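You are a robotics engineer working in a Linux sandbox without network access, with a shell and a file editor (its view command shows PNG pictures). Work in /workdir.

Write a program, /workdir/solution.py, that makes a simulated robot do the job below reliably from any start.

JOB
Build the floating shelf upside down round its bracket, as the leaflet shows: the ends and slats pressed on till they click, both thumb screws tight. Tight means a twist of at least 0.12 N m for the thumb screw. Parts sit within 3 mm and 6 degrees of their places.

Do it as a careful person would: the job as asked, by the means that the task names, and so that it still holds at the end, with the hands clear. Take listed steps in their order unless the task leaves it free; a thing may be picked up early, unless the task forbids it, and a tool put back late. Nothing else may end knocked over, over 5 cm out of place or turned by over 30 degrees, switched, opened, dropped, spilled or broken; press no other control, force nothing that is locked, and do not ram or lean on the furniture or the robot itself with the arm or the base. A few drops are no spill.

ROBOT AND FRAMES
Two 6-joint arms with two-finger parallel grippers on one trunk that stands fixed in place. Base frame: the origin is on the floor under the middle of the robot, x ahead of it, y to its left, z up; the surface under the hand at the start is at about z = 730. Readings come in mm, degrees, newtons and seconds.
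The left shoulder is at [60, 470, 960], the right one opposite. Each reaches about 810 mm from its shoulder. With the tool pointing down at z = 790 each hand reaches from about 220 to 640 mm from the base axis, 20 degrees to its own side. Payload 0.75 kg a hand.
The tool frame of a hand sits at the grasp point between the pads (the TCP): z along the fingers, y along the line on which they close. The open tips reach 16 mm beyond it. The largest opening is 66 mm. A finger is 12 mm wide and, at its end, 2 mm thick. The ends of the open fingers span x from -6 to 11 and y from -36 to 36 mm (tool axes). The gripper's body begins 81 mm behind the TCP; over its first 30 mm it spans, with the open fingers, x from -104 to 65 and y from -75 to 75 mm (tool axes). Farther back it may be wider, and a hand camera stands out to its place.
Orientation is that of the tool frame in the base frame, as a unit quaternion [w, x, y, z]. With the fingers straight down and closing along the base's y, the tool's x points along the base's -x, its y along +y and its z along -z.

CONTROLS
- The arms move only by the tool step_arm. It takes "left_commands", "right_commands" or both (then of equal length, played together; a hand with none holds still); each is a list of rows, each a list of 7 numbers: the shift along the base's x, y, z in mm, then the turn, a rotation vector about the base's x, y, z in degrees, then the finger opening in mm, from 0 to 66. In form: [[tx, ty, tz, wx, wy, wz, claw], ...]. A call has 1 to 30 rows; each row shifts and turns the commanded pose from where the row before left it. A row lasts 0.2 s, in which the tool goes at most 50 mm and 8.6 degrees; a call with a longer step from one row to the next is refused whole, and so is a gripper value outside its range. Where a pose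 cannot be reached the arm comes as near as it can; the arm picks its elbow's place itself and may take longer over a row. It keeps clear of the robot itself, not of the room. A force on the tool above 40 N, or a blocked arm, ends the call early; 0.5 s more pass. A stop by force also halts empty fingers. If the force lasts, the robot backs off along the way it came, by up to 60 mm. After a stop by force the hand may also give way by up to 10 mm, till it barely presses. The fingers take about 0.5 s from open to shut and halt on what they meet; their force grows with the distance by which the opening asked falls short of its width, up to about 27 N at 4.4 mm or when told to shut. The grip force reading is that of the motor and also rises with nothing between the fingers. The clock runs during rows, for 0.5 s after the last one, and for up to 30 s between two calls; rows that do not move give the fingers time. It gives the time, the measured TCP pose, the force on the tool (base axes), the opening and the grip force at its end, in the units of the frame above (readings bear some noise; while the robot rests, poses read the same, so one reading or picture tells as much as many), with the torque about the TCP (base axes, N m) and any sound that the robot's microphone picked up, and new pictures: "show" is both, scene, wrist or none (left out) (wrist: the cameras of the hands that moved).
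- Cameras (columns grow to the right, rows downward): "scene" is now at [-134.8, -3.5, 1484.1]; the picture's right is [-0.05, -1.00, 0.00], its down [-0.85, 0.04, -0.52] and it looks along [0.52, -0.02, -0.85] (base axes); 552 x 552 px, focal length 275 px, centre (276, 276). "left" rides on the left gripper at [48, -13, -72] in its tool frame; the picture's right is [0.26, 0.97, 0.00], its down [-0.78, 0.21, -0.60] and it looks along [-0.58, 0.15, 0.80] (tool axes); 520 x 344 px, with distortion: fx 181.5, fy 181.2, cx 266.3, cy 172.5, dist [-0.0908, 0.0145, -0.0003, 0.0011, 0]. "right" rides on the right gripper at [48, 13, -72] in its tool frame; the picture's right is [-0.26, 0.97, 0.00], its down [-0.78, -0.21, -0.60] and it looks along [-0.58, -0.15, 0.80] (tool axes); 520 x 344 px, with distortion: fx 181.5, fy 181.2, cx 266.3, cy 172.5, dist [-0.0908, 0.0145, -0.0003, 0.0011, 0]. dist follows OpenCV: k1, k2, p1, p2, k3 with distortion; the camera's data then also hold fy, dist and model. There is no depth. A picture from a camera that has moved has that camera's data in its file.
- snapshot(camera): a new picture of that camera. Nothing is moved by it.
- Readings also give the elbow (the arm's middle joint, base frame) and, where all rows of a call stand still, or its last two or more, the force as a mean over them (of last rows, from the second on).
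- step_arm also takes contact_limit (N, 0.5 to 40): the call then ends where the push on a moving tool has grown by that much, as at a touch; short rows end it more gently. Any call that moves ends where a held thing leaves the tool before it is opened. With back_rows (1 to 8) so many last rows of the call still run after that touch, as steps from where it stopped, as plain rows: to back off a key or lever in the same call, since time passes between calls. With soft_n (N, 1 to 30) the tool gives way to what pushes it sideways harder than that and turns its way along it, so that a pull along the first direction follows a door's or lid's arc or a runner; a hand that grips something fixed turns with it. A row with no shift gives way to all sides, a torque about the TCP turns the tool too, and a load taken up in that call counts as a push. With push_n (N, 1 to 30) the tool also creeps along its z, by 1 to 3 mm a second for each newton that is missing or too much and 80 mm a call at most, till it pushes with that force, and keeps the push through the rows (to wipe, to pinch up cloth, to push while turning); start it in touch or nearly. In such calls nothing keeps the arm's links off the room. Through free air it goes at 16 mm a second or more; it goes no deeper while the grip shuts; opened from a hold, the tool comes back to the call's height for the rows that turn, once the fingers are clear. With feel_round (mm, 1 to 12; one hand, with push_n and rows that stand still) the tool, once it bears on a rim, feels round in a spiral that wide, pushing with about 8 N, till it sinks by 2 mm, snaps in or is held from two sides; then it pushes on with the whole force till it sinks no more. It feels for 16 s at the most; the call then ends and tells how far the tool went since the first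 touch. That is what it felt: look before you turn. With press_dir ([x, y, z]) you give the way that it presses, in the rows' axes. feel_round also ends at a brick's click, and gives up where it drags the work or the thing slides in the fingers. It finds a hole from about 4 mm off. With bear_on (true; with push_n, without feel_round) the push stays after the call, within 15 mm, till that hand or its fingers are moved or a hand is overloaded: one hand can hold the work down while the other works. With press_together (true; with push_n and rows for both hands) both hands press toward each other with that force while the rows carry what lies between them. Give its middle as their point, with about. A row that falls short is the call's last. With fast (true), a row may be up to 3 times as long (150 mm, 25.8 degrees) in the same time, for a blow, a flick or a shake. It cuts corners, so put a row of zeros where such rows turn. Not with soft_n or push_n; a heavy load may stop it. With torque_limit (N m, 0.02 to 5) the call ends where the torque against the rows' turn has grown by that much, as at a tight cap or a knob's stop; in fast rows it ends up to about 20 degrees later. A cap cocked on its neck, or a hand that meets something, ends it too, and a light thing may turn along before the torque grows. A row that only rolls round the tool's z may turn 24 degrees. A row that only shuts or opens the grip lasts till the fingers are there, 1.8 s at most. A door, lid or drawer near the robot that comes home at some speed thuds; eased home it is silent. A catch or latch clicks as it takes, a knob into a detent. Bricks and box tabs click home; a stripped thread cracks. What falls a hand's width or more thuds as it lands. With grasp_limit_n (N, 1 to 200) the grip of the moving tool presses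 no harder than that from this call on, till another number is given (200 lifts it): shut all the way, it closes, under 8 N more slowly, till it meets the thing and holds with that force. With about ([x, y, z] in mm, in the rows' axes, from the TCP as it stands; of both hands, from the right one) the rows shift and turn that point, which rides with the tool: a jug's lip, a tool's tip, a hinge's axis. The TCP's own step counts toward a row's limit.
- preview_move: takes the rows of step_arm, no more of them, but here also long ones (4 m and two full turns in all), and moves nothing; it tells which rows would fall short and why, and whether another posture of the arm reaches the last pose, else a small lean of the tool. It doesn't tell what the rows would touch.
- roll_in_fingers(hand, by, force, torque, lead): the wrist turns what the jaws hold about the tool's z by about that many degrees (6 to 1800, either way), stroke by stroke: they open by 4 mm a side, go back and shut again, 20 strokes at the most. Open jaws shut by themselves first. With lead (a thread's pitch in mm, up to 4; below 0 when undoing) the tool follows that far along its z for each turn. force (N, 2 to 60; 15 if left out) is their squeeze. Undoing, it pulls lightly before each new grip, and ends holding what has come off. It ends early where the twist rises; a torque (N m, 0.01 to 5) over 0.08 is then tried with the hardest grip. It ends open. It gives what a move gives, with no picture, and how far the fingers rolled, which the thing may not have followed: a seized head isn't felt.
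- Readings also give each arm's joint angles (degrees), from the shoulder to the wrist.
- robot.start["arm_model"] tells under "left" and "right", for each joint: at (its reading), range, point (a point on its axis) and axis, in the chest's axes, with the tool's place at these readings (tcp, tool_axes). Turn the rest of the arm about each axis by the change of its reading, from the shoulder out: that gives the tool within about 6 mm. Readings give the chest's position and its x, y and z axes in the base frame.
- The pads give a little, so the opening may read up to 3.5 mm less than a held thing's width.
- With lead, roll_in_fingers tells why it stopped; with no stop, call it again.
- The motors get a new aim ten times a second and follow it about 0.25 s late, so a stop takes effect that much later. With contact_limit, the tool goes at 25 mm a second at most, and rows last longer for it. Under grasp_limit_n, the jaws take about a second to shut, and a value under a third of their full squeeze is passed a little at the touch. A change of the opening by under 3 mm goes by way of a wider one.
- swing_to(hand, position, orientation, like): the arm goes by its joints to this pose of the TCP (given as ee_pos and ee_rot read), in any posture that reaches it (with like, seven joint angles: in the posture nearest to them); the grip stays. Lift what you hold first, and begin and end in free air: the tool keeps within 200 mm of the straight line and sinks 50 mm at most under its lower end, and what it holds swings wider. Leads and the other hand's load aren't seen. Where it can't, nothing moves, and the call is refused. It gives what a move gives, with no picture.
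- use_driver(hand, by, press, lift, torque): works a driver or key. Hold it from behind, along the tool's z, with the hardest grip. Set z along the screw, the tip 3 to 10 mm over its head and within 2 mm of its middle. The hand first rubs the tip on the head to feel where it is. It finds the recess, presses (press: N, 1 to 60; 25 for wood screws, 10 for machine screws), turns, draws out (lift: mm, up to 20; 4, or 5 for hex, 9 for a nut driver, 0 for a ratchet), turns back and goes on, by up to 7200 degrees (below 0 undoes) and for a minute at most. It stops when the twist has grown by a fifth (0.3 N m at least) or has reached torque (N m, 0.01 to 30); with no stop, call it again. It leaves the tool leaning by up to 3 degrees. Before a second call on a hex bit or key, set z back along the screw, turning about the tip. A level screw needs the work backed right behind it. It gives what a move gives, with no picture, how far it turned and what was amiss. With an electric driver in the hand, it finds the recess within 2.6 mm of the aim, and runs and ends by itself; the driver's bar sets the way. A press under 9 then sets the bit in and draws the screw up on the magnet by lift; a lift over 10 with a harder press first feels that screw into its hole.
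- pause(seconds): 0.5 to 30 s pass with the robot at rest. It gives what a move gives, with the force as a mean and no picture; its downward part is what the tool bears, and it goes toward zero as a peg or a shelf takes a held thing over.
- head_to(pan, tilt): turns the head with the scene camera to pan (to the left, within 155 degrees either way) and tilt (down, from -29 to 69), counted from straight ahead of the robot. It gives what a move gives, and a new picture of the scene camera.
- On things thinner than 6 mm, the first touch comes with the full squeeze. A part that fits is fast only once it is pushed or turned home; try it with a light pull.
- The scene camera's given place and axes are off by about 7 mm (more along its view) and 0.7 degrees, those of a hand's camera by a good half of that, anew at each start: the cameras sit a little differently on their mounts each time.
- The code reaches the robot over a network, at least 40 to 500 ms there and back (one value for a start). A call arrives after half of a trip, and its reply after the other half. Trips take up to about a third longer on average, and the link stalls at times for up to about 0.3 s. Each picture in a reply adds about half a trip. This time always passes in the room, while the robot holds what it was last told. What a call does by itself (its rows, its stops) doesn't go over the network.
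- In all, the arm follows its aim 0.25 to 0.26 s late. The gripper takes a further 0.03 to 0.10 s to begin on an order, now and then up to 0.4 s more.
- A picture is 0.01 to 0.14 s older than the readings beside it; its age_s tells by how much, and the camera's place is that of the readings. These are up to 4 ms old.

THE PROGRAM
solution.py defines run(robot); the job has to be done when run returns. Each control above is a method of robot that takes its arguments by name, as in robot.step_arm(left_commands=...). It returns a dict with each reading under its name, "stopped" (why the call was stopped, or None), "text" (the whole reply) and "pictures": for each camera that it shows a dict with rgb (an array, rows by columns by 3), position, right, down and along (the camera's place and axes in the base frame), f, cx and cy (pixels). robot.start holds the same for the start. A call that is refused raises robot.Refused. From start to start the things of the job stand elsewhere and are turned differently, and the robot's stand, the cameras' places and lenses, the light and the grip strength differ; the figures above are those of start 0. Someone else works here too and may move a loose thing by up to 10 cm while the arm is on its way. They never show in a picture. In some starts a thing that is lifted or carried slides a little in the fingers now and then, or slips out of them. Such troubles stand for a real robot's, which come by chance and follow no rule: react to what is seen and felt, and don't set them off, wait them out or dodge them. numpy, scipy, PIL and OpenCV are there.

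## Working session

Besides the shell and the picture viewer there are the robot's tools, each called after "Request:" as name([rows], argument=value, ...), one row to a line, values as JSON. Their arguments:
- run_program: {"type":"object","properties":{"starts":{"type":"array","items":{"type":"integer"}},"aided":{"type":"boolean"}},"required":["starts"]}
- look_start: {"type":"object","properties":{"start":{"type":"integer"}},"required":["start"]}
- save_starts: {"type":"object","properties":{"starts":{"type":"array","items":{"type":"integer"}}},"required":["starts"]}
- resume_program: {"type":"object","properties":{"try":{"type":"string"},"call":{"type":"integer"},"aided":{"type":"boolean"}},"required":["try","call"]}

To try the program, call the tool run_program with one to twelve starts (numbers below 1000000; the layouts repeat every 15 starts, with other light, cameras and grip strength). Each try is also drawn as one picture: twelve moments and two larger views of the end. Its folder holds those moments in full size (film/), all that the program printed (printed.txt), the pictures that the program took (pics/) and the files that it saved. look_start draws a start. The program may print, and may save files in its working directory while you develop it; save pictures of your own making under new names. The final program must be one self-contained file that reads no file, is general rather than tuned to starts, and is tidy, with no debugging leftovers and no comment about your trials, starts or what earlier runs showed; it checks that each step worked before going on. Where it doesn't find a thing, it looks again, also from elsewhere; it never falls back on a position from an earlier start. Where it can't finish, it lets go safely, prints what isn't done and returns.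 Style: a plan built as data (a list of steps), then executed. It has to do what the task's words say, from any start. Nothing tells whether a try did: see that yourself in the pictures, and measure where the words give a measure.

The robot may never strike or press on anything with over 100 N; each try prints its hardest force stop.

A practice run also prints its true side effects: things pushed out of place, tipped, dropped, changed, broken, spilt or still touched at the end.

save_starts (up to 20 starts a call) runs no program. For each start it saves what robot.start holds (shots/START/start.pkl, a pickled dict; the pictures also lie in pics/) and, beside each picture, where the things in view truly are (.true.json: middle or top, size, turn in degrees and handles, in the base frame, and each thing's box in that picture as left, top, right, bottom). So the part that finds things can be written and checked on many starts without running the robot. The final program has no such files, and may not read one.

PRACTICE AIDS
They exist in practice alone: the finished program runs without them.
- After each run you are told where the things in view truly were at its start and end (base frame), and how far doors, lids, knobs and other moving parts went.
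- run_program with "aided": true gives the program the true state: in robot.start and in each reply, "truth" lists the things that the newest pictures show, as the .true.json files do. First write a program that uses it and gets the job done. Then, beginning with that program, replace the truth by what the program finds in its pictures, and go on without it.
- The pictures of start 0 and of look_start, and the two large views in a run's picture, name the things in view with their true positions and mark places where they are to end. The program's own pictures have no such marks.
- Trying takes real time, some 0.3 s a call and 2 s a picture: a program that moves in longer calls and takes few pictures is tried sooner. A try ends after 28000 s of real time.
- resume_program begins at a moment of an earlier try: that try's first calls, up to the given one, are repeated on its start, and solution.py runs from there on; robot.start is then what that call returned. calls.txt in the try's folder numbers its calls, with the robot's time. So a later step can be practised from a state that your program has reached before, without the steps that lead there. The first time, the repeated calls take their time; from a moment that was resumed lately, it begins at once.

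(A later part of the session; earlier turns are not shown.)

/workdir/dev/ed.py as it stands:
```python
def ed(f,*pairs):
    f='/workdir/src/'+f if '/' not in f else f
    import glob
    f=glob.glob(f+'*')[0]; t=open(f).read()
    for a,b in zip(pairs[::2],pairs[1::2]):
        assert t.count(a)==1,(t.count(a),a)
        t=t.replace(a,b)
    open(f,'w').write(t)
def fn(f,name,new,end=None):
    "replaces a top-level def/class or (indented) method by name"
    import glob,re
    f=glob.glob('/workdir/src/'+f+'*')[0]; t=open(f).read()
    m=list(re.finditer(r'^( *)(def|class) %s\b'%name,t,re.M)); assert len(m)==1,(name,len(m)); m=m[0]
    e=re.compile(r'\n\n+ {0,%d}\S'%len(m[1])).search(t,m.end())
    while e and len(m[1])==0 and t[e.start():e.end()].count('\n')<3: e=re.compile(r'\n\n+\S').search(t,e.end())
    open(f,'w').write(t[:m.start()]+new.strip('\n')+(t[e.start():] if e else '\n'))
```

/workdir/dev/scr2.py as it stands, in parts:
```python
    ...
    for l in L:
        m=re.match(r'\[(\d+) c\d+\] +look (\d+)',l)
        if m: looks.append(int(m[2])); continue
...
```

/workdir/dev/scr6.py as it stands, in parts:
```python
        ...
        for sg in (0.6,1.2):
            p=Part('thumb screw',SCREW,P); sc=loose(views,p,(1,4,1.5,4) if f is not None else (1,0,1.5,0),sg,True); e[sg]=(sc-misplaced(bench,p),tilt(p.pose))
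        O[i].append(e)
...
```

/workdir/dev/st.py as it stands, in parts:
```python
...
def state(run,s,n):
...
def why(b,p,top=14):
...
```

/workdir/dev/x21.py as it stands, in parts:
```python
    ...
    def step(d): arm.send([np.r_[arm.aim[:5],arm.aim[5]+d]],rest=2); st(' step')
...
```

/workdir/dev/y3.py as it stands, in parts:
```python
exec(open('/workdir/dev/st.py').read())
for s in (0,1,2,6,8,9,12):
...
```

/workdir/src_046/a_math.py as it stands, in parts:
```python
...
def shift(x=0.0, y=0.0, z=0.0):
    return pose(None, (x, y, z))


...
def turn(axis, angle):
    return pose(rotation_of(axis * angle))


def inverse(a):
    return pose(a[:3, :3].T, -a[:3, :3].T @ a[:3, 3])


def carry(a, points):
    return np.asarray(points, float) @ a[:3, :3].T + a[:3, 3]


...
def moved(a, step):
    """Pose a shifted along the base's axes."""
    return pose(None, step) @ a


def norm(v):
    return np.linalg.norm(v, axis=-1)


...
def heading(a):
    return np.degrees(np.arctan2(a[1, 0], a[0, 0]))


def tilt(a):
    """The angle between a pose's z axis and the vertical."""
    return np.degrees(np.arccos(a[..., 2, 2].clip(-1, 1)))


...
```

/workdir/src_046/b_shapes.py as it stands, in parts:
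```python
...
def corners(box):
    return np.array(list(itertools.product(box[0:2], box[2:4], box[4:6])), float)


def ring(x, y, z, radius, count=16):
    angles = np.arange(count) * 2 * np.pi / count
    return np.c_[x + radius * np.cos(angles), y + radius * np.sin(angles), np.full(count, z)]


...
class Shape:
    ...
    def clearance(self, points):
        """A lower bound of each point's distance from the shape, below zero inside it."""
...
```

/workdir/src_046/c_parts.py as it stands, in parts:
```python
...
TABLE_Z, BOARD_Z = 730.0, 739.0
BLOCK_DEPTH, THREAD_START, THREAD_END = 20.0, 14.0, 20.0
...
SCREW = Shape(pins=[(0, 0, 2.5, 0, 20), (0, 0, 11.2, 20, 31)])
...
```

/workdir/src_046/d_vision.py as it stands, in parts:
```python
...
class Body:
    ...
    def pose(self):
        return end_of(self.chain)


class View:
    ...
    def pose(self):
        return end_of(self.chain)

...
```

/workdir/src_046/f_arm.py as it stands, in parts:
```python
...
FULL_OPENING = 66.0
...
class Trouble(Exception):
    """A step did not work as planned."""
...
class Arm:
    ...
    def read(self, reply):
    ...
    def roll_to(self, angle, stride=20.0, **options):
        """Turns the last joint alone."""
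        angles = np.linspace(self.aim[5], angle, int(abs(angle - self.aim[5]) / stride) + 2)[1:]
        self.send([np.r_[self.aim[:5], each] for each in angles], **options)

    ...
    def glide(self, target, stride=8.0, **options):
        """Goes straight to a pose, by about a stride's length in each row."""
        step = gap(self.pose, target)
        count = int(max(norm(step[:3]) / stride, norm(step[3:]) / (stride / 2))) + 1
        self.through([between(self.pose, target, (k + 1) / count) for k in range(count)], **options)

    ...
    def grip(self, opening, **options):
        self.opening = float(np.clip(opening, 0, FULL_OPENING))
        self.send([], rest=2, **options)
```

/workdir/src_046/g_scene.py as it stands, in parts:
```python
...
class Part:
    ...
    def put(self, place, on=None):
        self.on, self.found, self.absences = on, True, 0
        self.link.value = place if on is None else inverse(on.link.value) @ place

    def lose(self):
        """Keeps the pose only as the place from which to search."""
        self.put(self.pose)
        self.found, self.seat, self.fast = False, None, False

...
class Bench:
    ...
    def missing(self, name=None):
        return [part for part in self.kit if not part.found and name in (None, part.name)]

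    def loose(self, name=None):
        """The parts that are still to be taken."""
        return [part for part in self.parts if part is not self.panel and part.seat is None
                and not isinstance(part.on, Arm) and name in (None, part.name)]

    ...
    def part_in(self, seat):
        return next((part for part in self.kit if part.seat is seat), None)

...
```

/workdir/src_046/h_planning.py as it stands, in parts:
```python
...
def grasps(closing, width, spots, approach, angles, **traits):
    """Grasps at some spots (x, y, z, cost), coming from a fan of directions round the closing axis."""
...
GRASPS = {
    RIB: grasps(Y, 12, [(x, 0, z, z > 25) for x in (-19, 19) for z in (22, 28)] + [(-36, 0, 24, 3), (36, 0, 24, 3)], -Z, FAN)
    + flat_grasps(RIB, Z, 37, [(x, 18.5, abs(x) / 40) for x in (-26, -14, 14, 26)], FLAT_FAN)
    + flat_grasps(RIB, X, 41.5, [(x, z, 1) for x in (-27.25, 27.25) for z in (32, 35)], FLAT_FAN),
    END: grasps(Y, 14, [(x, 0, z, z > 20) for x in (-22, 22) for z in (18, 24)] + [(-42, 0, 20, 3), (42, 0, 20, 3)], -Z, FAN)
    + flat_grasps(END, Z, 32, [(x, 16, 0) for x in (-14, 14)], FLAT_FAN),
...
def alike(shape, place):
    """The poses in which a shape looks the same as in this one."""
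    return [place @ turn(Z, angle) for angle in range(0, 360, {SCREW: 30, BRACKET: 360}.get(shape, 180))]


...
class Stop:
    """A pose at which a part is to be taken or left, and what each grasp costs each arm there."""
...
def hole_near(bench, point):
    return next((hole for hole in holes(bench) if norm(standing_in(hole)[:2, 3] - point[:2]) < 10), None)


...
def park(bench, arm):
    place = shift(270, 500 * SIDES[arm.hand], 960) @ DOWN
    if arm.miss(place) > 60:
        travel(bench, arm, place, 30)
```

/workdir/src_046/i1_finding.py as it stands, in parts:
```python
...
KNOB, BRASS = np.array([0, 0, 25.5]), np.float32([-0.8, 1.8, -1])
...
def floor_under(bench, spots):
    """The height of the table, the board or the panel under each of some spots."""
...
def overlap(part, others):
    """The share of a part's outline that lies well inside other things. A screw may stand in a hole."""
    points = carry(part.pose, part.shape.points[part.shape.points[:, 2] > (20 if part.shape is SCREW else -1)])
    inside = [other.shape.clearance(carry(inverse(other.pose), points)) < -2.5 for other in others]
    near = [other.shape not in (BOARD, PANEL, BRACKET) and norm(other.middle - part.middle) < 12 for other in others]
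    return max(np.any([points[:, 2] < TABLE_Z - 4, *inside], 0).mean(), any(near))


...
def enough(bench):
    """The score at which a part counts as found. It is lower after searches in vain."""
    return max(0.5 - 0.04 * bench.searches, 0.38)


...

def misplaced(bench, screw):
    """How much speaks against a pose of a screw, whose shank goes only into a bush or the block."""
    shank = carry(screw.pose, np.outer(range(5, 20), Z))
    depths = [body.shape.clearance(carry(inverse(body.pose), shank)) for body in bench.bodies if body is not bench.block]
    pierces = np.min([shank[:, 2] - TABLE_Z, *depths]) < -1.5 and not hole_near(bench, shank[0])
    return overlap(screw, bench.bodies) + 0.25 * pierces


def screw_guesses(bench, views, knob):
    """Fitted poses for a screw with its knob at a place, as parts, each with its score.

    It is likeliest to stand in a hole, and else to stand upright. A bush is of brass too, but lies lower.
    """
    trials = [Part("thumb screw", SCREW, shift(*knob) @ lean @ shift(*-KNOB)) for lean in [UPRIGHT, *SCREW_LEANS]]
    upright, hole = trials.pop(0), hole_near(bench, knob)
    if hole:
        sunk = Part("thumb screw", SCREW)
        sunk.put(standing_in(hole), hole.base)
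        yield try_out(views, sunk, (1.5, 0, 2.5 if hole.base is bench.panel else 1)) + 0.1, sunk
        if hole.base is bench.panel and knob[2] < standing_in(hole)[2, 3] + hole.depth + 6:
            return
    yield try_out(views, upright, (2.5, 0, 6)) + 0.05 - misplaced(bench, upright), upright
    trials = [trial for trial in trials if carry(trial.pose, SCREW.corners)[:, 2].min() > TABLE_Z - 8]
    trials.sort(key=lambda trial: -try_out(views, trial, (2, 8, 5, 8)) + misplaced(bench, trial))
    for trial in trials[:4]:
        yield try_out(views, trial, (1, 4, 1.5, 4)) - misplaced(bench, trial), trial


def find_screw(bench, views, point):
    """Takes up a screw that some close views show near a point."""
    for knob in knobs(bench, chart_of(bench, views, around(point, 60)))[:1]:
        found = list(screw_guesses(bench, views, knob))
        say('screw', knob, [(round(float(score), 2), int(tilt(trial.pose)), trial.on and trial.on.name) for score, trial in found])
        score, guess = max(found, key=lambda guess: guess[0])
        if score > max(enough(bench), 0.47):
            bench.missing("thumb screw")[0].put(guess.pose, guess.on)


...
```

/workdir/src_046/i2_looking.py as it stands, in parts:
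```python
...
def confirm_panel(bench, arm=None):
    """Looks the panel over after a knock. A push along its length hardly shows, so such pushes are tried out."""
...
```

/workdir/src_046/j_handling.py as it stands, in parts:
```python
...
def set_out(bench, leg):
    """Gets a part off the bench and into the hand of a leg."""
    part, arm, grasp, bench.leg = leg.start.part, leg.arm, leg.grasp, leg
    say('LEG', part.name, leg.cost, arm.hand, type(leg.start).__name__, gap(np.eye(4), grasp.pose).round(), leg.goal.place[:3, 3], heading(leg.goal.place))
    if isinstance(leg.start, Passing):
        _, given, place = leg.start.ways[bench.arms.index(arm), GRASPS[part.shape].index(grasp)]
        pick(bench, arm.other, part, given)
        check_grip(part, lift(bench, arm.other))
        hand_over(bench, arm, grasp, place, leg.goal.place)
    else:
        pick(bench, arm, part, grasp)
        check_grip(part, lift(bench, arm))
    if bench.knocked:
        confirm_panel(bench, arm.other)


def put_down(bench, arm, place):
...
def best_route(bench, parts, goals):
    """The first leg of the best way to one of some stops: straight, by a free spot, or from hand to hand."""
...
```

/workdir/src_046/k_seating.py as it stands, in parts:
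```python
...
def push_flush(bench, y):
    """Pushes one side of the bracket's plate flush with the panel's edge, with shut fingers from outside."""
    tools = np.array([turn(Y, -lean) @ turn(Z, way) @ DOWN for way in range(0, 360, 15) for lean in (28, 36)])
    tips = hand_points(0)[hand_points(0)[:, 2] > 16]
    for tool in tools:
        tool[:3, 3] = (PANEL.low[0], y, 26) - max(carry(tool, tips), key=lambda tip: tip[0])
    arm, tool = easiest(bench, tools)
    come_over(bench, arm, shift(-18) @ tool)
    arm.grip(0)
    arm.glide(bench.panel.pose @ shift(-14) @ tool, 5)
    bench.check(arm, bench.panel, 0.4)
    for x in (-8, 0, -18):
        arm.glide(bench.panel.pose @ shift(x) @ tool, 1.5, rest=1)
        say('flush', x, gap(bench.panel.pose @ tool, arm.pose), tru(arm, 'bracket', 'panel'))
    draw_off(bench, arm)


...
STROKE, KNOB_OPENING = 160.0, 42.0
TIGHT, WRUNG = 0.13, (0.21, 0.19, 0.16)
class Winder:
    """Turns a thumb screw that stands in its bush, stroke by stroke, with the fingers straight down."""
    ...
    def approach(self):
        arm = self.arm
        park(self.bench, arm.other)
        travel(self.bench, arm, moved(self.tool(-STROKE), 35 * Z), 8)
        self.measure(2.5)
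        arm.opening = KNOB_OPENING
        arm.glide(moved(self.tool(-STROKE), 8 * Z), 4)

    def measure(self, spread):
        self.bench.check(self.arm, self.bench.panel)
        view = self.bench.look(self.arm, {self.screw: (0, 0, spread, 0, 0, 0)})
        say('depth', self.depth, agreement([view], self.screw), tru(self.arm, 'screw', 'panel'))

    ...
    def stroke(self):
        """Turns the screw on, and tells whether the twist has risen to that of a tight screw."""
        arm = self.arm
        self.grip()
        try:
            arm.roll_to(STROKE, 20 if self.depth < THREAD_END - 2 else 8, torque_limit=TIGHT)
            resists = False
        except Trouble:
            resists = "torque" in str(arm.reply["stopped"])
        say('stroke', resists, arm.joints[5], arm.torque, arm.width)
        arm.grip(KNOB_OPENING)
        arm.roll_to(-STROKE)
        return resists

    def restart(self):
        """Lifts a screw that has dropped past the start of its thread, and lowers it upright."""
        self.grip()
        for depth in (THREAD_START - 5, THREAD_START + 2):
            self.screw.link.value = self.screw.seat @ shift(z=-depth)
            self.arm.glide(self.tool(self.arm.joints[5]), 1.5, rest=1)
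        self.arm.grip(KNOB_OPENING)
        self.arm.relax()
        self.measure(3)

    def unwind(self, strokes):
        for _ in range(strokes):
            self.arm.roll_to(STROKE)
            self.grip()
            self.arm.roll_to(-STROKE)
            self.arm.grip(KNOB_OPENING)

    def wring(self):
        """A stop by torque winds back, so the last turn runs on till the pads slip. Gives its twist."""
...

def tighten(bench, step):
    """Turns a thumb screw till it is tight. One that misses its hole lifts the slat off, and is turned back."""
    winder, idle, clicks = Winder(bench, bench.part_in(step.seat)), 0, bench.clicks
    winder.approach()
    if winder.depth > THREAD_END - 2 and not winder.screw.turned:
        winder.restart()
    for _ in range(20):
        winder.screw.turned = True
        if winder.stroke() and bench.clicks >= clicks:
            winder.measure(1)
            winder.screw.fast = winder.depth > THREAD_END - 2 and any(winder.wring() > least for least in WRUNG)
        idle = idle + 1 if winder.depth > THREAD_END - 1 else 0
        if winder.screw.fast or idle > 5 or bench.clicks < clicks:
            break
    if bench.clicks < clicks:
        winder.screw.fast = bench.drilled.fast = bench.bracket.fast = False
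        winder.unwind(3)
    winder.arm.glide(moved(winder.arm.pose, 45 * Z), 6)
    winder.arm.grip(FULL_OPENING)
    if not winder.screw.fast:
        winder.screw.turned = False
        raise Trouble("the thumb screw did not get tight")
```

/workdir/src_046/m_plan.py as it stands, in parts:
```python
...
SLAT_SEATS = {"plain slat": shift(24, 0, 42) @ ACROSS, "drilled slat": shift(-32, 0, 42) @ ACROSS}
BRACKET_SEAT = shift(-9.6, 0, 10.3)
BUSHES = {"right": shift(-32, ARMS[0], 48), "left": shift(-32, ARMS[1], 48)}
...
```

```bash
cd /workdir && cat dev/st.py dev/dry.py; grep -n "TROUBLE\|STEP\|screw \[" runs/046_start2002/dev.txt | tail -50 | cut -c1-220
```

```text
__name__='x'
exec(open('/workdir/dev/dry.py').read())
def state(run,s,n):
    "the bench as the program knew it after look n"
    d=f'/workdir/runs/{run:03d}_start{s}'; b=fake(s%15); seen=set()
    D=pickle.load(open(f'{d}/v{n:03d}.pkl','rb'))
    for k in range(n,0,-1):
        e=pickle.load(open(f'{d}/v{k:03d}.pkl','rb'))
        if e['hand'] not in seen: seen.add(e['hand']); a=getattr(b,e['hand']); a.errors=e['errors']; a.mount.value=e['mount']
        if len(seen)==2: break
    for p in b.kit: p.found=False
    b.board.put(D['board']); b.block.put(D.get('block',D['board']@BLOCK_PLACE))
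    for nm,P,on in D['parts']:
        p=b.missing(nm)[0]; p.put(P,b.panel if on=='panel' else None)
        if on=='panel':
            st=[t for t in PLAN if t.name==nm and norm((t.seat-p.link.value)[:2,3])<8]
            if st: p.seat=st[0].seat; p.fast=True
    b.target=b.panel.pose
    return b
def why(b,p,top=14):
    s=Stop(b,p,p.pose); G=GRASPS[p.shape]; rows=[]
    print(p.name,'board',carry(inverse(b.board.pose),p.middle).round(),'trunk',carry(inverse(b.trunk),p.middle).round(),round(heading(p.pose)),round(tilt(p.pose)),'down:',(tilt(s.tools)>127).sum(),'reach',np.isfinite(s.costs).sum(1))
    for k in np.nonzero(np.isfinite(s.costs).any(0))[0]:
        t=s.tools[k]; o,r=opening_for(b,t,G[k].width,p,p); pts=carry(t,hand_points(o))
        cl={q.name:q.shape.clearance(carry(inverse(q.pose),pts)).min() for q in b.bodies if q is not p}; cl['table']=pts[:,2].min()-TABLE_Z
        w=min(cl,key=cl.get); rows.append((min(r,off_trunk(b,t)),k,(G[k].pose@PINCH)[:3,3].round(),t[:3,2].round(2),t[:3,0].round(1),s.costs[:,k].round(1),round(r,1),w,round(off_trunk(b,t),1)))
    for r in sorted(rows,key=lambda r:-r[0])[:top]: print(' ',*r[1:])
exec(open('/workdir/dev/lib.py').read())
import json
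def tru(*a): return ''
def true_part_pose(x):
    n=x['name']; c=np.array(x['centre'],float); nm,sh=[(a,b) for a,b,_ in KIT if a in n][0]
    R=turn(Z,x['yaw']+(90 if sh in (RIB,END,PANEL,BRACKET) else 0))
    if x['tilt']:
        if sh is SCREW: R=turn(Z,TILTWAY(c))@turn(Y,x['tilt'])
        elif sh is BRACKET: R=R@turn(Y,x['tilt'])
        elif sh is RIB: R=turn(Z,-90)@turn(X,90)
        else: R=R@turn(X,90)
    return nm,shift(*c)@R@shift(*-(sh.low+sh.high)/2)
def fake(s,noise=0):
    f=glob.glob(f'shots/{s}/**/*scene*.true.json',recursive=True)
    th=json.load(open(f[0])); th=th if isinstance(th,list) else th.get('things',th)
    st=pickle.load(open(f'shots/{s}/start.pkl','rb'))
    class R: start=st
    b=Bench(R); bd=[x for x in th if 'board' in x['name']][0]; b.board.put(shift(*bd['centre'][:2],739)@turn(Z,bd['yaw']+90))
    b.block.put(b.board.pose@BLOCK_PLACE)
    global TILTWAY
    TILTWAY=lambda c: 180 if c[0]-bd["centre"][0]>170 else 270
    for x in th:
        if any(a in x['name'] for a,*_ in KIT):
            nm,P=true_part_pose(x); b.missing(nm)[0].put(P)
    b.surveyed=True; return b
LEGS=[]
def set_out(bench,leg):
    part=leg.start.part; x=''
    if isinstance(leg.start,Passing):
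        _,given,place=leg.start.ways[bench.arms.index(leg.arm),GRASPS[part.shape].index(leg.grasp)]
        x='PASS'; say(leg.arm.other.joints_for(place@given.pose),leg.arm.joints_for(place@leg.grasp.pose),hands_apart(given.pose,given.width,leg.grasp.pose,leg.grasp.width+16))
    LEGS.append('%s%s:%s%.0f'%(x,part.name[0],leg.arm.hand[0].upper(),leg.cost)); leg.arm.held=part
def put_down(bench,arm,place):
    LEGS[-1]+='>(%d,%d)'%tuple(carry(inverse(bench.board.pose),place[:3,3])[:2]); arm.held.put(place); arm.held=None
real_confirm=confirm_panel
def confirm_panel(bench,arm=None): bench.knocked=False
def drag(bench,t):
    leg=best_leg(Stop(bench,bench.panel,bench.panel.pose),Stop(bench,bench.panel,t,lift=80)); LEGS.append('DRAG%d:%.0f'%(round(gap(bench.board.pose,t)[1]),leg.cost)); bench.panel.put(t)
if __name__=='__main__':
  for s in [int(a) for a in sys.argv[1:] if a[0]!='-']:
    b=fake(s); t=time.process_time(); LEGS.clear()
    try:
        while (step:=next_step(b)):
            if step.act is fit:
                arm,seat=fetch(b,step.name,step.seat,step.lift); p=arm.held; arm.held=None; p.put(b.panel.pose@seat@shift(z=-20*(p.shape is SCREW)),b.panel); p.seat=step.seat; p.fast=True
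                if p is b.bracket: LEGS.append('REGRIP%.0f'%best_leg(Stop(b,b.bracket,b.bracket.pose),Stop(b,b.bracket,b.bracket.pose)).cost)
            elif step.act is line_up: LEGS.append('REGRIP%.0f'%best_leg(Stop(b,b.bracket,b.bracket.pose),Stop(b,b.bracket,b.bracket.pose)).cost)
            else: step.act(b,step)
    except Trouble as e: LEGS.append('TROUBLE '+str(e))
    print(s,'%.0fs'%(time.process_time()-t),*LEGS,flush=True)
396:[1036 c692] FINAL thumb screw [-0.04 0.08 1.18 1.04 0.34 -0.] high 1.38 (np.float64(0.7853126173822214), 43)
401:[1055 c703] at thumb screw [-0.33 -0.91 -0.68 0.15 0.04 0.3]
419:[1090 c730] FINAL thumb screw [-0.1 -0.22 0.48 -0.9 -1.14 -0.] high 0.76 (np.float64(0.8280856206015818), 41)
420:[1090 c730] STEP tighten the right thumb screw
468:[1211 c797] STEP put the left thumb screw in
473:[1238 c813] at thumb screw [-2.85 0.12 -0.64 0.17 -0.58 0.12]
481:[1270 c825] TROUBLE put the left thumb screw in the left arm was stopped: it does not reach 
486:[1299 c840] TROUBLE2 the left arm was stopped: it does not reach 
487:[1309 c846] STEP make sure of the panel's place
492:[1322 c853] STEP put the left thumb screw in
495:[1334 c856] TROUBLE put the left thumb screw in the thumb screw is not where it was 
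496:[1345 c864] STEP make sure of the panel's place
501:[1355 c870] STEP find the parts
508:[1387 c884] screw [484.32 50.27 784.] [(0.29, 0, 'panel')]
512:[1401 c890] screw [659.32 235.27 754.] [(0.08, 0, None), (0.57, 92, None), (0.54, 87, None), (0.52, 77, None), (0.48, 80, None)]
513:[1401 c890] STEP put the left thumb screw in
514:[1401 c890] TROUBLE put the left thumb screw in no hand can bring the thumb screw to its place 
515:[1412 c895] STEP make sure of the panel's place
520:[1422 c901] STEP find the parts
527:[1451 c914] screw [656.38 236.66 760.] [(0.02, 0, None), (0.59, 98, None), (0.56, 82, None), (0.44, 47, None), (0.46, 98, None)]
528:[1451 c914] STEP put the left thumb screw in
529:[1451 c914] TROUBLE put the left thumb screw in no hand can bring the thumb screw to its place 
530:[1463 c919] STEP make sure of the panel's place
535:[1475 c925] STEP find the parts
542:[1512 c939] screw [659.18 235.61 754.] [(0.07, 0, None), (0.55, 93, None), (0.53, 93, None), (0.52, 76, None), (0.36, 121, None)]
543:[1512 c939] STEP put the left thumb screw in
544:[1512 c939] TROUBLE put the left thumb screw in no hand can bring the thumb screw to its place 
545:[1524 c944] STEP make sure of the panel's place
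550:[1537 c951] STEP find the parts
557:[1581 c966] screw [656.37 234.21 760.] [(0.07, 0, None), (0.56, 87, None), (0.54, 88, None), (0.55, 92, None), (0.5, 75, None)]
558:[1581 c966] STEP put the left thumb screw in
559:[1581 c966] TROUBLE put the left thumb screw in no hand can bring the thumb screw to its place 
560:[1595 c974] STEP make sure of the panel's place
565:[1607 c980] STEP find the parts
572:[1646 c995] screw [482.55 51.83 784.] [(0.25, 0, 'panel')]
576:[1663 c1001] screw [480.05 49.33 784.] [(0.29, 0, 'panel')]
580:[1673 c1007] screw [657.55 236.83 760.] [(0.12, 0, None), (0.56, 94, None), (0.54, 78, None), (0.5, 93, None), (0.15, 35, None)]
581:[1673 c1007] STEP put the left thumb screw in
582:[1673 c1007] TROUBLE put the left thumb screw in no hand can bring the thumb screw to its place 
583:[1684 c1012] STEP make sure of the panel's place
588:[1694 c1018] STEP find the parts
595:[1730 c1033] screw [474.72 51.06 790.] [(0.24, 0, 'panel')]
599:[1746 c1040] screw [482.22 48.56 784.] [(0.26, 0, 'panel')]
603:[1766 c1047] screw [657.22 236.06 760.] [(0.34, 0, None), (0.55, 92, None), (0.51, 92, None), (0.48, 75, None), (0.39, 30, None)]
604:[1766 c1047] STEP put the left thumb screw in
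605:[1766 c1047] TROUBLE put the left thumb screw in no hand can bring the thumb screw to its place 
606:[1780 c1055] STEP make sure of the panel's place
611:[1793 c1062] STEP find the parts
618:[1832 c1077] screw [476.91 50.39 790.] [(0.25, 0, 'panel')]
622:[1845 c1083] screw [659.41 235.39 754.] [(0.04, 0, None), (0.57, 86, None), (0.55, 92, None), (0.46, 67, None), (0.49, 49, None)]
```

```bash
cd /workdir && cat > /tmp/e1.py <<'EOF'
exec(open('/workdir/dev/ed.py').read())
# A, F
fn('k_','tighten','''
def tighten(bench, step):
    """Turns a thumb screw till it is tight. One that misses its hole lifts the slat off, and is turned back."""
    screw, clicks = bench.part_in(step.seat), bench.clicks
    winder = Winder(bench, screw)
    try:
        winder.approach()
        screw.fast = winder.wind() and bench.clicks >= clicks
        if bench.clicks < clicks:
            bench.drilled.fast = bench.bracket.fast = False
            winder.unwind(3)
            bench.drilled.fast = bench.clicks >= clicks
        winder.arm.glide(moved(winder.arm.pose, 45 * Z), 6)
        winder.arm.grip(FULL_OPENING)
    finally:
        if not screw.fast and bench.bracket.fast:
            screw.lose()
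    if not screw.fast:
        raise Trouble("the thumb screw did not get tight")
''')
ed('k_','''        arm.grip(KNOB_OPENING)
        arm.roll_to(-STROKE)
        return reached
''','''        arm.grip(KNOB_OPENING)
        arm.roll_to(-STROKE)
        return reached

    def wind(self):
        """Turns the screw till it is tight, idles at its full depth or has lifted the slat. Tells whether it is tight."""
        idle, clicks = 0, self.bench.clicks
        if self.depth > THREAD_END - 2:
            self.restart()
        for _ in range(20):
            if self.stroke() and self.bench.clicks >= clicks:
                self.measure(1)
                if self.depth > THREAD_END - 2 and any(self.wring() > least for least in WRUNG):
                    return True
            idle = idle + 1 if self.depth > THREAD_END - 1 else 0
            if idle > 5 or self.bench.clicks < clicks:
                break
        return False
''')
EOF
grep -n "turned" src/*.py; grep -n "restart" runs/04[3-6]*/dev.txt | head
```

```text
src/g_scene.py:20:        self.found, self.seat, self.fast, self.turned, self.absences = False, None, False, False, 0
src/h_planning.py:179:    """Stands for a stop at which one hand takes a part that it then passes to the other, turned over."""
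src/i1_finding.py:151:        """The best scores and poses for a shape that is turned about the vertical and shifted."""
src/i1_finding.py:154:        best, turned = np.zeros(size, np.int16), np.zeros(size)
src/i1_finding.py:164:            turned[total > best] = angle
src/i1_finding.py:167:        return [(best[cell], shift(*self.grid[cell]) @ turn(Z, turned[cell]) @ place) for cell in self.peaks(best, count)]
src/i2_looking.py:44:    """Finds the board and the panel with the head's camera, which is turned elsewhere if it fails."""
src/j_handling.py:214:    """Gets a loose part into a hand that reaches its seat. Gives the arm, and the seat turned to suit."""
src/k_seating.py:364:    """Stands the held screw in a bush or in the block, turned as in a pose."""
src/k_seating.py:463:    """Turns a thumb screw till it is tight. One that misses its hole lifts the slat off, and is turned back."""
src/k_seating.py:466:    if winder.depth > THREAD_END - 2 and not winder.screw.turned:
src/k_seating.py:469:        winder.screw.turned = True
src/k_seating.py:482:        winder.screw.turned = False
```

```bash
cd /workdir && export OMP_NUM_THREADS=1 OPENBLAS_NUM_THREADS=1 && cat > /tmp/e1.py <<'EOF'
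exec(open('/workdir/dev/ed.py').read())
# A, F
fn('k_','tighten','''
def tighten(bench, step):
    """Turns a thumb screw till it is tight. One that misses its hole lifts the slat off, and is turned back.

    A screw that has failed twice for another reason is sought anew, for it may not stand in its bush.
    """
    screw, clicks = bench.part_in(step.seat), bench.clicks
    winder = Winder(bench, screw)
    try:
        winder.approach()
        screw.fast = winder.wind() and bench.clicks >= clicks
        if bench.clicks < clicks:
            bench.drilled.fast = bench.bracket.fast = False
            winder.unwind(3)
            bench.drilled.fast = bench.clicks >= clicks
        winder.arm.glide(moved(winder.arm.pose, 45 * Z), 6)
        winder.arm.grip(FULL_OPENING)
    finally:
        if not screw.fast and bench.bracket.fast and bench.tries[step.what]:
            screw.lose()
    if not screw.fast:
        screw.turned = False
        raise Trouble("the thumb screw did not get tight")
''')
ed('k_','''        arm.grip(KNOB_OPENING)
        arm.roll_to(-STROKE)
        return reached
''','''        arm.grip(KNOB_OPENING)
        arm.roll_to(-STROKE)
        return reached

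    def wind(self):
        """Turns the screw till it is tight, idles at its full depth or lifts the slat. Tells whether it is tight."""
        idle, clicks = 0, self.bench.clicks
        if self.depth > THREAD_END - 2 and not self.screw.turned:
            self.restart()
        for _ in range(20):
            self.screw.turned = True
            if self.stroke() and self.bench.clicks >= clicks:
                self.measure(1)
                if self.depth > THREAD_END - 2 and any(self.wring() > least for least in WRUNG):
                    return True
            idle = idle + 1 if self.depth > THREAD_END - 1 else 0
            if idle > 5 or self.bench.clicks < clicks:
                break
        return False
''','for x in (-8, 0, -18):','for x in (-8, 1.5, -18):')
ed('m_','shift(-9.6, 0, 10.3)','shift(-9, 0, 10.3)')
# B
ed('j_','''        confirm_panel(bench, arm.other)
''','''        confirm_panel(bench, arm.other)
        park(bench, arm.other)
''')
# D
fn('i1_','misplaced','''
def misplaced(bench, screw):
    """How much speaks against a pose of a screw.

    Its shank goes only into a bush or the block. Unless it stands on end, it rests on its knob and its tip.
    """
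    shank, points = carry(screw.pose, np.outer(range(5, 20), Z)), carry(screw.pose, SCREW.corners)
    depths = [body.shape.clearance(carry(inverse(body.pose), shank)) for body in bench.bodies if body is not bench.block]
    pierces = np.min([shank[:, 2] - TABLE_Z, *depths]) < -1.5 and not hole_near(bench, shank[0])
    gaps = np.min([points[:, 2] - TABLE_Z, *(body.shape.clearance(carry(inverse(body.pose), points)) for body in bench.bodies)], 0)
    knob, tip = ((gaps[chosen].min() - 2).clip(0, 4) for chosen in (norm(SCREW.corners[:, :2]) > 5, SCREW.corners[:, 2] < 1))
    adrift = (knob + tip * (tilt(screw.pose) < 80)) * (8 < tilt(screw.pose) < 172)
    return overlap(screw, bench.bodies) + 0.25 * pierces + 0.025 * adrift + 0.03 * max(TABLE_Z - 1 - points[:, 2].min(), 0)
''')
ed('i1_','trials[:4]','trials[:6]','max(enough(bench), 0.47)','max(enough(bench), 0.45)')
EOF
python /tmp/e1.py && python dev/build.py z dev/hooks.py && cat dev/scr6.py | head -60; cat src/b_shapes.py | sed -n 1,126p
```

```text
3055 lines
__name__='x'
exec(open('/workdir/dev/scr3.py').read())
C=pickle.load(open('/workdir/dev/scr2.pkl','rb')); R={**pickle.load(open('/tmp/pool0.pkl','rb')),**pickle.load(open('/tmp/pool1.pkl','rb'))}
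def loose(views,part,spread,sg,seek):
    views=[copy.copy(v) for v in views]
    for v in views: v.bodies=[*v.bodies,part]
    links={v.chain[0]:v.chain[0].value for v in views}
    f=Fit(views,[part],{part.link:part.level_spread(*spread),**{l:(sg,sg,sg,0,0,0) for l in links}})
    if seek: f.seek(rounds=4,tries=400)
    f.refine()
    share,count=agreement(views,part)
    for l,v in links.items(): l.value=v
    return share*count/(count+8)-0.004*f.guess[-3*len(views):]@f.guess[-3*len(views):]
k=int(sys.argv[1]); O={}
for i in sorted(R):
    if i%2!=k or not (20<C[i][3]<120 or i%8<2 or C[i][3]==180): continue
    bench,views,knob=case(C[i]); O[i]=[]
    for f,s,m,P in R[i][:8]+R[i][-1:]:
        e=dict(first=f,s=s,mis=m,tilt=tilt(P))
        for sg in (0.6,1.2):
            p=Part('thumb screw',SCREW,P); sc=loose(views,p,(1,4,1.5,4) if f is not None else (1,0,1.5,0),sg,True); e[sg]=(sc-misplaced(bench,p),tilt(p.pose))
        O[i].append(e)
pickle.dump(O,open(f'/tmp/g{k}.pkl','wb'))
# ---------------------------------------------------------------- shapes

EDGE_STEP = 2.0


def corners(box):
    return np.array(list(itertools.product(box[0:2], box[2:4], box[4:6])), float)


def ring(x, y, z, radius, count=16):
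    angles = np.arange(count) * 2 * np.pi / count
    return np.c_[x + radius * np.cos(angles), y + radius * np.sin(angles), np.full(count, z)]


def outline(points):
    return list(zip(points, np.roll(points, -1, 0)))


def carve(boxes, cuts):
    """The edges and the filled cells of a union of boxes less some other boxes."""
    every = np.array(list(boxes) + list(cuts), float)
    ticks = [np.unique(every[:, 2 * k:2 * k + 2]) for k in range(3)]
    middles = np.stack(np.meshgrid(*[(t[1:] + t[:-1]) / 2 for t in ticks], indexing="ij"), -1)
    inside = [((middles > box[::2]) & (middles < box[1::2])).all(-1) for box in every]
    filled = np.any(inside[:len(boxes)], 0) & ~np.any(inside[len(boxes):], 0)
    edges = []
    for k in range(3):
        u, v = [axis for axis in range(3) if axis != k]
        cells = np.pad(np.moveaxis(filled, k, 2), 1).astype(int)
        creased = (cells[1:, 1:] + cells[:-1, 1:] + cells[1:, :-1] + cells[:-1, :-1]) % 2
        changes = np.diff(creased, axis=2)
        for (i, j, first), (_, _, last) in zip(np.argwhere(changes > 0), np.argwhere(changes < 0)):
            ends = np.zeros((2, 3))
            ends[:, u], ends[:, v], ends[:, k] = ticks[u][i], ticks[v][j], ticks[k][[first, last]]
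            edges.append(ends)
    solids, left = [], filled.copy()
    while left.any():
        low = np.argwhere(left)[0]
        high = low + 1
        for k in range(3):
            while high[k] < filled.shape[k]:
                wider = high + np.eye(3, dtype=int)[k]
                if not filled[tuple(map(slice, low, wider))].all():
                    break
                high = wider
        left[tuple(map(slice, low, high))] = False
        solids.append([ticks[k][i] for k in range(3) for i in (low[k], high[k])])
    return edges, solids


class Shape:
    """Edges to look for, and convex solids that hide edges and stand in the way.

    Boxes and cuts are (x0, x1, y0, y1, z0, z1), pins (x, y, radius, z0, z1), holes
    (x, y, z, radius), lines pairs of points and hulls lists of points.
    """

    def __init__(self, boxes=(), cuts=(), pins=(), holes=(), lines=(), hulls=()):
        edges, cells = carve(boxes, cuts) if boxes else ([], [])
        edges += list(lines)
        hulls = [np.array(hull, float) for hull in hulls] + [corners(cell) for cell in cells]
        for x, y, radius, low, high in pins:
            hulls.append(np.r_[ring(x, y, low, radius), ring(x, y, high, radius)])
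            edges += outline(ring(x, y, low, radius)) + outline(ring(x, y, high, radius))
        for hole in holes:
            edges += outline(ring(*hole, 12))
        self.pins, self.edges, self.hulls = pins, np.array(edges, float).reshape(-1, 2, 3), hulls
        self.points, self.steps, self.owners = self.sample(self.edges)
        self.corners = np.concatenate(hulls)
        self.low, self.high = self.corners.min(0), self.corners.max(0)
        faces = [np.unique(ConvexHull(hull).equations.round(6), axis=0) for hull in hulls]
        most = max(map(len, faces))
        self.planes = np.array([np.resize(face, (most, 4)) for face in faces], np.float32)

    def surround(self, margin):
        """A box that leaves a margin round the shape."""
        return Shape([np.c_[self.low - margin, self.high + margin].ravel()])

    @staticmethod
    def sample(edges):
        spans = edges[:, 1] - edges[:, 0]
        counts = np.maximum(1, np.round(norm(spans) / EDGE_STEP)).astype(int)
        which = np.repeat(np.arange(len(edges)), counts)
        place = np.arange(counts.sum()) - np.repeat(np.cumsum(counts) - counts, counts) + 0.5
        steps = (spans / counts[:, None])[which]
        return edges[which, 0] + steps * place[:, None], steps, which

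    def marks(self, eye):
        """Points on the edges and on the pins' outlines as seen from eye, their steps and their edges."""
        if not self.pins:
            return self.points, self.steps, self.owners
        sides = []
        for x, y, radius, low, high in self.pins:
            away = eye[:2] - (x, y)
            spread = np.arccos(min(1.0, radius / (norm(away) + 1e-9)))
            for angle in np.arctan2(away[1], away[0]) + np.array([spread, -spread]):
                u, v = x + radius * np.cos(angle), y + radius * np.sin(angle)
                sides.append([(u, v, low), (u, v, high)])
        points, steps, owners = self.sample(np.array(sides))
        return np.r_[self.points, points], np.r_[self.steps, steps], np.r_[self.owners, owners + len(self.edges)]

    def hides(self, eye, points, grow=-0.1):
        """Whether the shape lies between the eye and each of the points."""
        rays = points - eye + 1e-9
        first, second = (self.low - 2 - eye) / rays, (self.high + 2 - eye) / rays
        result = (np.minimum(first, second).max(1).clip(0) < np.maximum(first, second).min(1).clip(None, 1))
        if result.any():
            normals = self.planes[..., :3]
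            start = normals @ eye.astype(np.float32) + self.planes[..., 3] - grow
            rate = np.tensordot(rays[result].astype(np.float32), normals, (1, 2))
            crossing = -start / np.where(rate == 0, 1e-9, rate)
            enter = np.where(rate < 0, crossing, 0).max(2).clip(0)
            leave = np.where(rate >= 0, crossing, 1).min(2).clip(None, 1)
            result[result] = (enter < leave).any(1)
        return result

    def clearance(self, points):
        """A lower bound of each point's distance from the shape, below zero inside it."""
        result = np.maximum(self.low - points, points - self.high).max(1)
        near = result < 25
        if near.any():
            heights = np.tensordot(points[near].astype(np.float32), self.planes[..., :3], (1, 2))
            result[near] = (heights + self.planes[..., 3]).max(2).min(1)
        return result
```

```bash
cd /workdir && export OMP_NUM_THREADS=1 OPENBLAS_NUM_THREADS=1 && cat > dev/mc1.py <<'EOF'
exec(open('/workdir/dev/st.py').read())
mode=sys.argv[1]
if mode=='cross':
    GRASPS[SCREW]+= [g for c in ring(0,0,0,1,24)[:12] for g in grasps(c,22.4,[(0,0,25.5,0)],-Z,(68,-68,90,-90))]
import re
L=[int(m[1]) for m in re.finditer(r'look (\d+) ',open('runs/046_start2002/dev.txt').read())]
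b=state(46,2002,L[-1]); p=b.loose('thumb screw')[0]
print(carry(inverse(b.board.pose),p.middle),tilt(p.pose),heading(p.pose), p.pose[:3,2], carry(inverse(b.board.pose),b.block.middle))
seat=BUSHES['left']
def route():
    goals=[Stop(b,p,b.panel.pose@e,True,-THREAD_START) for e in alike(SCREW,seat)]
    t=time.process_time(); leg=best_route(b,[p],goals)
    return leg,time.process_time()-t
leg,t=route(); print('actual',leg.cost,t); why(b,p,8)
rng=np.random.default_rng(0); n=0
while n<int(sys.argv[2]):
    x,y=(rng.uniform(90,215),rng.uniform(230,410)) if n%2 else (rng.uniform(-90,130),rng.uniform(-200,260))
    a=rng.uniform(0,360); spot=carry(b.board.pose,(x,y,0)); fl=floor_under(b,spot[None,:2])[0]
    if fl>BOARD_Z+1: continue
    P=shift(*spot[:2],fl+11.2)@turn(Z,a)@turn(Y,90)@shift(*-KNOB); pts=carry(P,SCREW.corners)
    d=min(q.shape.clearance(carry(inverse(q.pose),pts)).min()+ (0.2 if q is b.board else 0) for q in b.bodies if q is not p)
    d2=min(q.shape.clearance(carry(inverse(q.pose),pts[pts[:,2]>fl+3])).min() for q in b.bodies if q is not p and (q is not b.board or fl<735))
    if d<0 or d2>8: continue
    p.put(P); n+=1; leg,t=route()
    print('%4d %4d fl%d a%3d d%.1f'%(x,y,fl,a,d2),'%.1f %.1fs'%(leg.cost,t),type(leg.start).__name__,flush=True)
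EOF
(timeout 500 python dev/mc1.py plain 40 > /tmp/m1.txt 2>&1 &) ; timeout 500 python dev/mc1.py cross 40 > /tmp/m2.txt 2>&1; sleep 5; head -12 /tmp/m1.txt; head -12 /tmp/m2.txt;  paste <(grep fl7 /tmp/m1.txt) <(grep fl7 /tmp/m2.txt | cut -c26-)
```

```text
Traceback (most recent call last):
  File "/workdir/dev/mc1.py", line 7, in <module>
    b=state(46,2002,L[-1]); p=b.loose('thumb screw')[0]
                              ~~~~~~~~~~~~~~~~~~~~~~^^^
IndexError: list index out of range
Traceback (most recent call last):
  File "/workdir/dev/mc1.py", line 7, in <module>
    b=state(46,2002,L[-1]); p=b.loose('thumb screw')[0]
                              ~~~~~~~~~~~~~~~~~~~~~~^^^
IndexError: list index out of range
```

```bash
cd /workdir && export OMP_NUM_THREADS=1 OPENBLAS_NUM_THREADS=1 && sed -n 514,518p runs/046_start2002/dev.txt | cut -c1-100; N=$(sed -n 516p runs/046_start2002/dev.txt | grep -o "look [0-9]*" | cut -d' ' -f2); sed -n 522,524p runs/046_start2002/dev.txt | cut -c1-100; python - <<'EOF'
t=open('/workdir/dev/mc1.py').read()
t=t.replace("b=state(46,2002,L[-1]); p=b.loose('thumb screw')[0]","b=state(46,2002,L[-1]); p=b.missing('thumb screw')[0]; p.put(shift(658,235.5,750.2)@turn(Z,0)@turn(Y,90)@shift(*-KNOB))")
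open('/workdir/dev/mc1.py','w').write(t)
EOF
(timeout 500 python dev/mc1.py plain 40 > /tmp/m1.txt 2>&1 &) ; timeout 500 python dev/mc1.py cross 40 > /tmp/m2.txt 2>&1; sleep 5; head -12 /tmp/m1.txt; head -12 /tmp/m2.txt;  paste <(grep fl7 /tmp/m1.txt) <(grep fl7 /tmp/m2.txt | cut -c26-)
```

```text
[1401 c890] TROUBLE put the left thumb screw in no hand can bring the thumb screw to its place 
[1412 c895] STEP make sure of the panel's place
[1415 c897]  look 258 r 0.2s [-0.4 0.8 0.6 -0. -0.1 0.1] P0.78/181 B0.60/283 
[1418 c899]  look 259 r 0.1s [-0.2 0.2 -0.9 0.1 0. 0.1] P0.78/184 B0.58/373 
[1422 c901]  look 260 r 0.1s [-0.2 0.2 0.7 0.1 0. 0.1] P0.64/107 B0.71/161 
[1435 c906]  look 262 l 0.1s [-0. -0.1 -0.3 0. -0. 0.] P0.97/1 B0.56/128 
[1439 c908]  look 263 l 0.1s [-0.1 0. -0. 0. -0. -0.1] P0.00/0 B0.56/162 
[1441 c910]  look 264 l 0.1s [-0.1 -0.4 -0. 0.1 -0. 0.] P0.76/59 B0.46/92 
[154.93 333.    11.2 ] 89.99999999998434 0.0 [1. 0. 0.] [140.25 325.75  12.  ]
actual inf 0.26848707000000005
thumb screw board [155. 333.  11.] trunk [628. 238. 750.] 0 90 down: 74 reach [19  0]
  523 [0. 0. 9.] [ 0.67 -0.   -0.74] [0.7 0.  0.7] [0.9 inf] -10.8 block 253.6
  599 [0. 0. 9.] [ 0.67  0.19 -0.72] [ 0.7 -0.2  0.6] [ 0. inf] -11.4 block 253.8
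  527 [0. 0. 9.] [ 0.37 -0.   -0.93] [0.9 0.  0.4] [0.1 inf] -11.4 block 276.8
  374 [0. 0. 9.] [ 0.37 -0.46 -0.8 ] [-0.9 -0.2 -0.3] [0.4 inf] -11.5 block 320.9
  674 [0. 0. 9.] [ 0.67  0.37 -0.64] [-0.7  0.3 -0.6] [0.1 inf] -11.5 block 290.9
  450 [0. 0. 9.] [ 0.37 -0.24 -0.9 ] [-0.9 -0.1 -0.4] [0.3 inf] -11.8 block 321.5
  602 [0. 0. 9.] [ 0.37  0.24 -0.9 ] [-0.9  0.1 -0.4] [0.5 inf] -11.8 block 323.0
  298 [0. 0. 9.] [ 0.37 -0.66 -0.66] [-0.9 -0.3 -0.3] [0.1 inf] -11.8 block 320.4
 115  175 fl739 a  0 d5.7 40.6 1.5s Passing
[154.93 333.    11.2 ] 89.99999999998434 0.0 [1. 0. 0.] [140.25 325.75  12.  ]
actual inf 0.314104622
thumb screw board [155. 333.  11.] trunk [628. 238. 750.] 0 90 down: 102 reach [19  0]
  523 [0. 0. 9.] [ 0.67 -0.   -0.74] [0.7 0.  0.7] [0.9 inf] -10.8 block 253.6
  599 [0. 0. 9.] [ 0.67  0.19 -0.72] [ 0.7 -0.2  0.6] [ 0. inf] -11.4 block 253.8
  527 [0. 0. 9.] [ 0.37 -0.   -0.93] [0.9 0.  0.4] [0.1 inf] -11.4 block 276.8
  374 [0. 0. 9.] [ 0.37 -0.46 -0.8 ] [-0.9 -0.2 -0.3] [0.4 inf] -11.5 block 320.9
  674 [0. 0. 9.] [ 0.67  0.37 -0.64] [-0.7  0.3 -0.6] [0.1 inf] -11.5 block 290.9
  450 [0. 0. 9.] [ 0.37 -0.24 -0.9 ] [-0.9 -0.1 -0.4] [0.3 inf] -11.8 block 321.5
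  602 [0. 0. 9.] [ 0.37  0.24 -0.9 ] [-0.9  0.1 -0.4] [0.5 inf] -11.8 block 323.0
  298 [0. 0. 9.] [ 0.37 -0.66 -0.66] [-0.9 -0.3 -0.3] [0.1 inf] -11.8 block 320.4
 115  175 fl739 a  0 d5.7 40.6 2.2s Passing
 115  175 fl739 a  0 d5.7 40.6 1.5s Passing	 40.6 2.2s Passing
 111  385 fl739 a194 d3.8 4.1 0.1s Stop	 4.1 0.1s Stop
 -46  233 fl739 a131 d7.7 27.2 1.3s Stop	 27.2 1.7s Stop
 205  404 fl730 a  5 d5.3 14.3 12.9s Passing	 14.3 12.3s Passing
  90   20 fl739 a 83 d3.8 inf 0.3s NoneType	 inf 0.3s NoneType
 190  396 fl730 a 95 d3.4 29.5 2.9s Stop	 29.5 3.7s Stop
   0  218 fl739 a 15 d2.6 44.4 4.8s Passing	 44.4 5.7s Passing
 192  304 fl730 a298 d2.9 inf 0.2s NoneType	 inf 0.2s NoneType
 103  173 fl739 a240 d6.9 15.7 5.4s Passing	 15.7 5.3s Passing
 197  274 fl730 a 50 d5.0 45.3 3.3s Passing	 45.3 3.3s Passing
  -2  218 fl739 a202 d2.5 14.0 8.3s Passing	 14.0 9.4s Passing
 112  299 fl739 a 22 d2.5 11.4 11.9s Passing	 11.4 12.5s Passing
  69 -159 fl739 a142 d6.3 12.8 12.4s Passing	 12.8 11.7s Passing
 199  315 fl730 a328 d1.2 16.1 4.5s Passing	 16.1 4.5s Passing
  78  221 fl739 a 45 d0.6 inf 0.2s NoneType	 inf 2.0s NoneType
 174  287 fl739 a255 d5.8 17.3 5.3s Passing	 17.3 4.0s Passing
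  54  220 fl739 a 23 d5.6 20.6 5.4s Passing	 20.6 5.8s Passing
 194  298 fl730 a117 d6.9 inf 0.3s NoneType	 inf 0.4s NoneType
  35 -156 fl739 a140 d5.4 11.1 13.3s Passing	 11.1 12.7s Passing
  99  315 fl739 a154 d0.8 27.9 2.8s Stop	 27.9 2.3s Stop
 107   68 fl739 a 14 d4.0 inf 0.3s NoneType	 inf 0.2s NoneType
 105  360 fl739 a100 d6.2 26.7 3.1s Stop	 26.7 2.4s Stop
 -48  196 fl739 a203 d0.5 3.6 0.1s Stop	 3.6 0.1s Stop
 174  295 fl739 a118 d5.6 inf 0.4s NoneType	 inf 0.3s NoneType
 -56   71 fl739 a250 d2.7 35.8 1.2s Stop	 35.8 0.9s Stop
 107  286 fl739 a257 d5.2 13.5 7.0s Passing	 13.5 5.6s Passing
  90   69 fl739 a171 d6.1 inf 0.3s NoneType	 inf 0.4s NoneType
 194  366 fl730 a248 d7.2 15.8 7.6s Passing	 15.8 7.9s Passing
  74 -160 fl739 a153 d7.8 14.2 14.6s Passing	 14.2 15.8s Passing
 111  335 fl739 a345 d4.6 12.7 14.2s Passing	 12.7 16.0s Passing
 102  211 fl739 a 17 d1.9 45.2 3.6s Passing	 45.2 5.9s Passing
 187  379 fl730 a 93 d1.2 20.7 3.7s Passing	 20.7 3.6s Passing
 -58  144 fl739 a240 d7.9 37.6 1.2s Stop	 37.6 1.3s Stop
 134  394 fl739 a270 d3.1 11.5 17.1s Passing	 11.5 14.0s Passing
 -57 -159 fl739 a265 d0.4 3.7 0.2s Stop	 3.7 0.1s Stop
 114  397 fl739 a 71 d3.1 4.8 0.1s Stop	 4.8 0.1s Stop
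 -49  159 fl739 a 97 d1.2 21.2 16.3s Passing	 21.2 14.3s Passing
 105  382 fl739 a 92 d7.2 7.3 3.4s Stop	 7.3 2.2s Stop
  89 -158 fl739 a328 d2.9 18.2 6.7s Passing	 18.2 9.5s Passing
 186  265 fl730 a106 d0.3 inf 0.3s NoneType	 inf 0.3s NoneType
```

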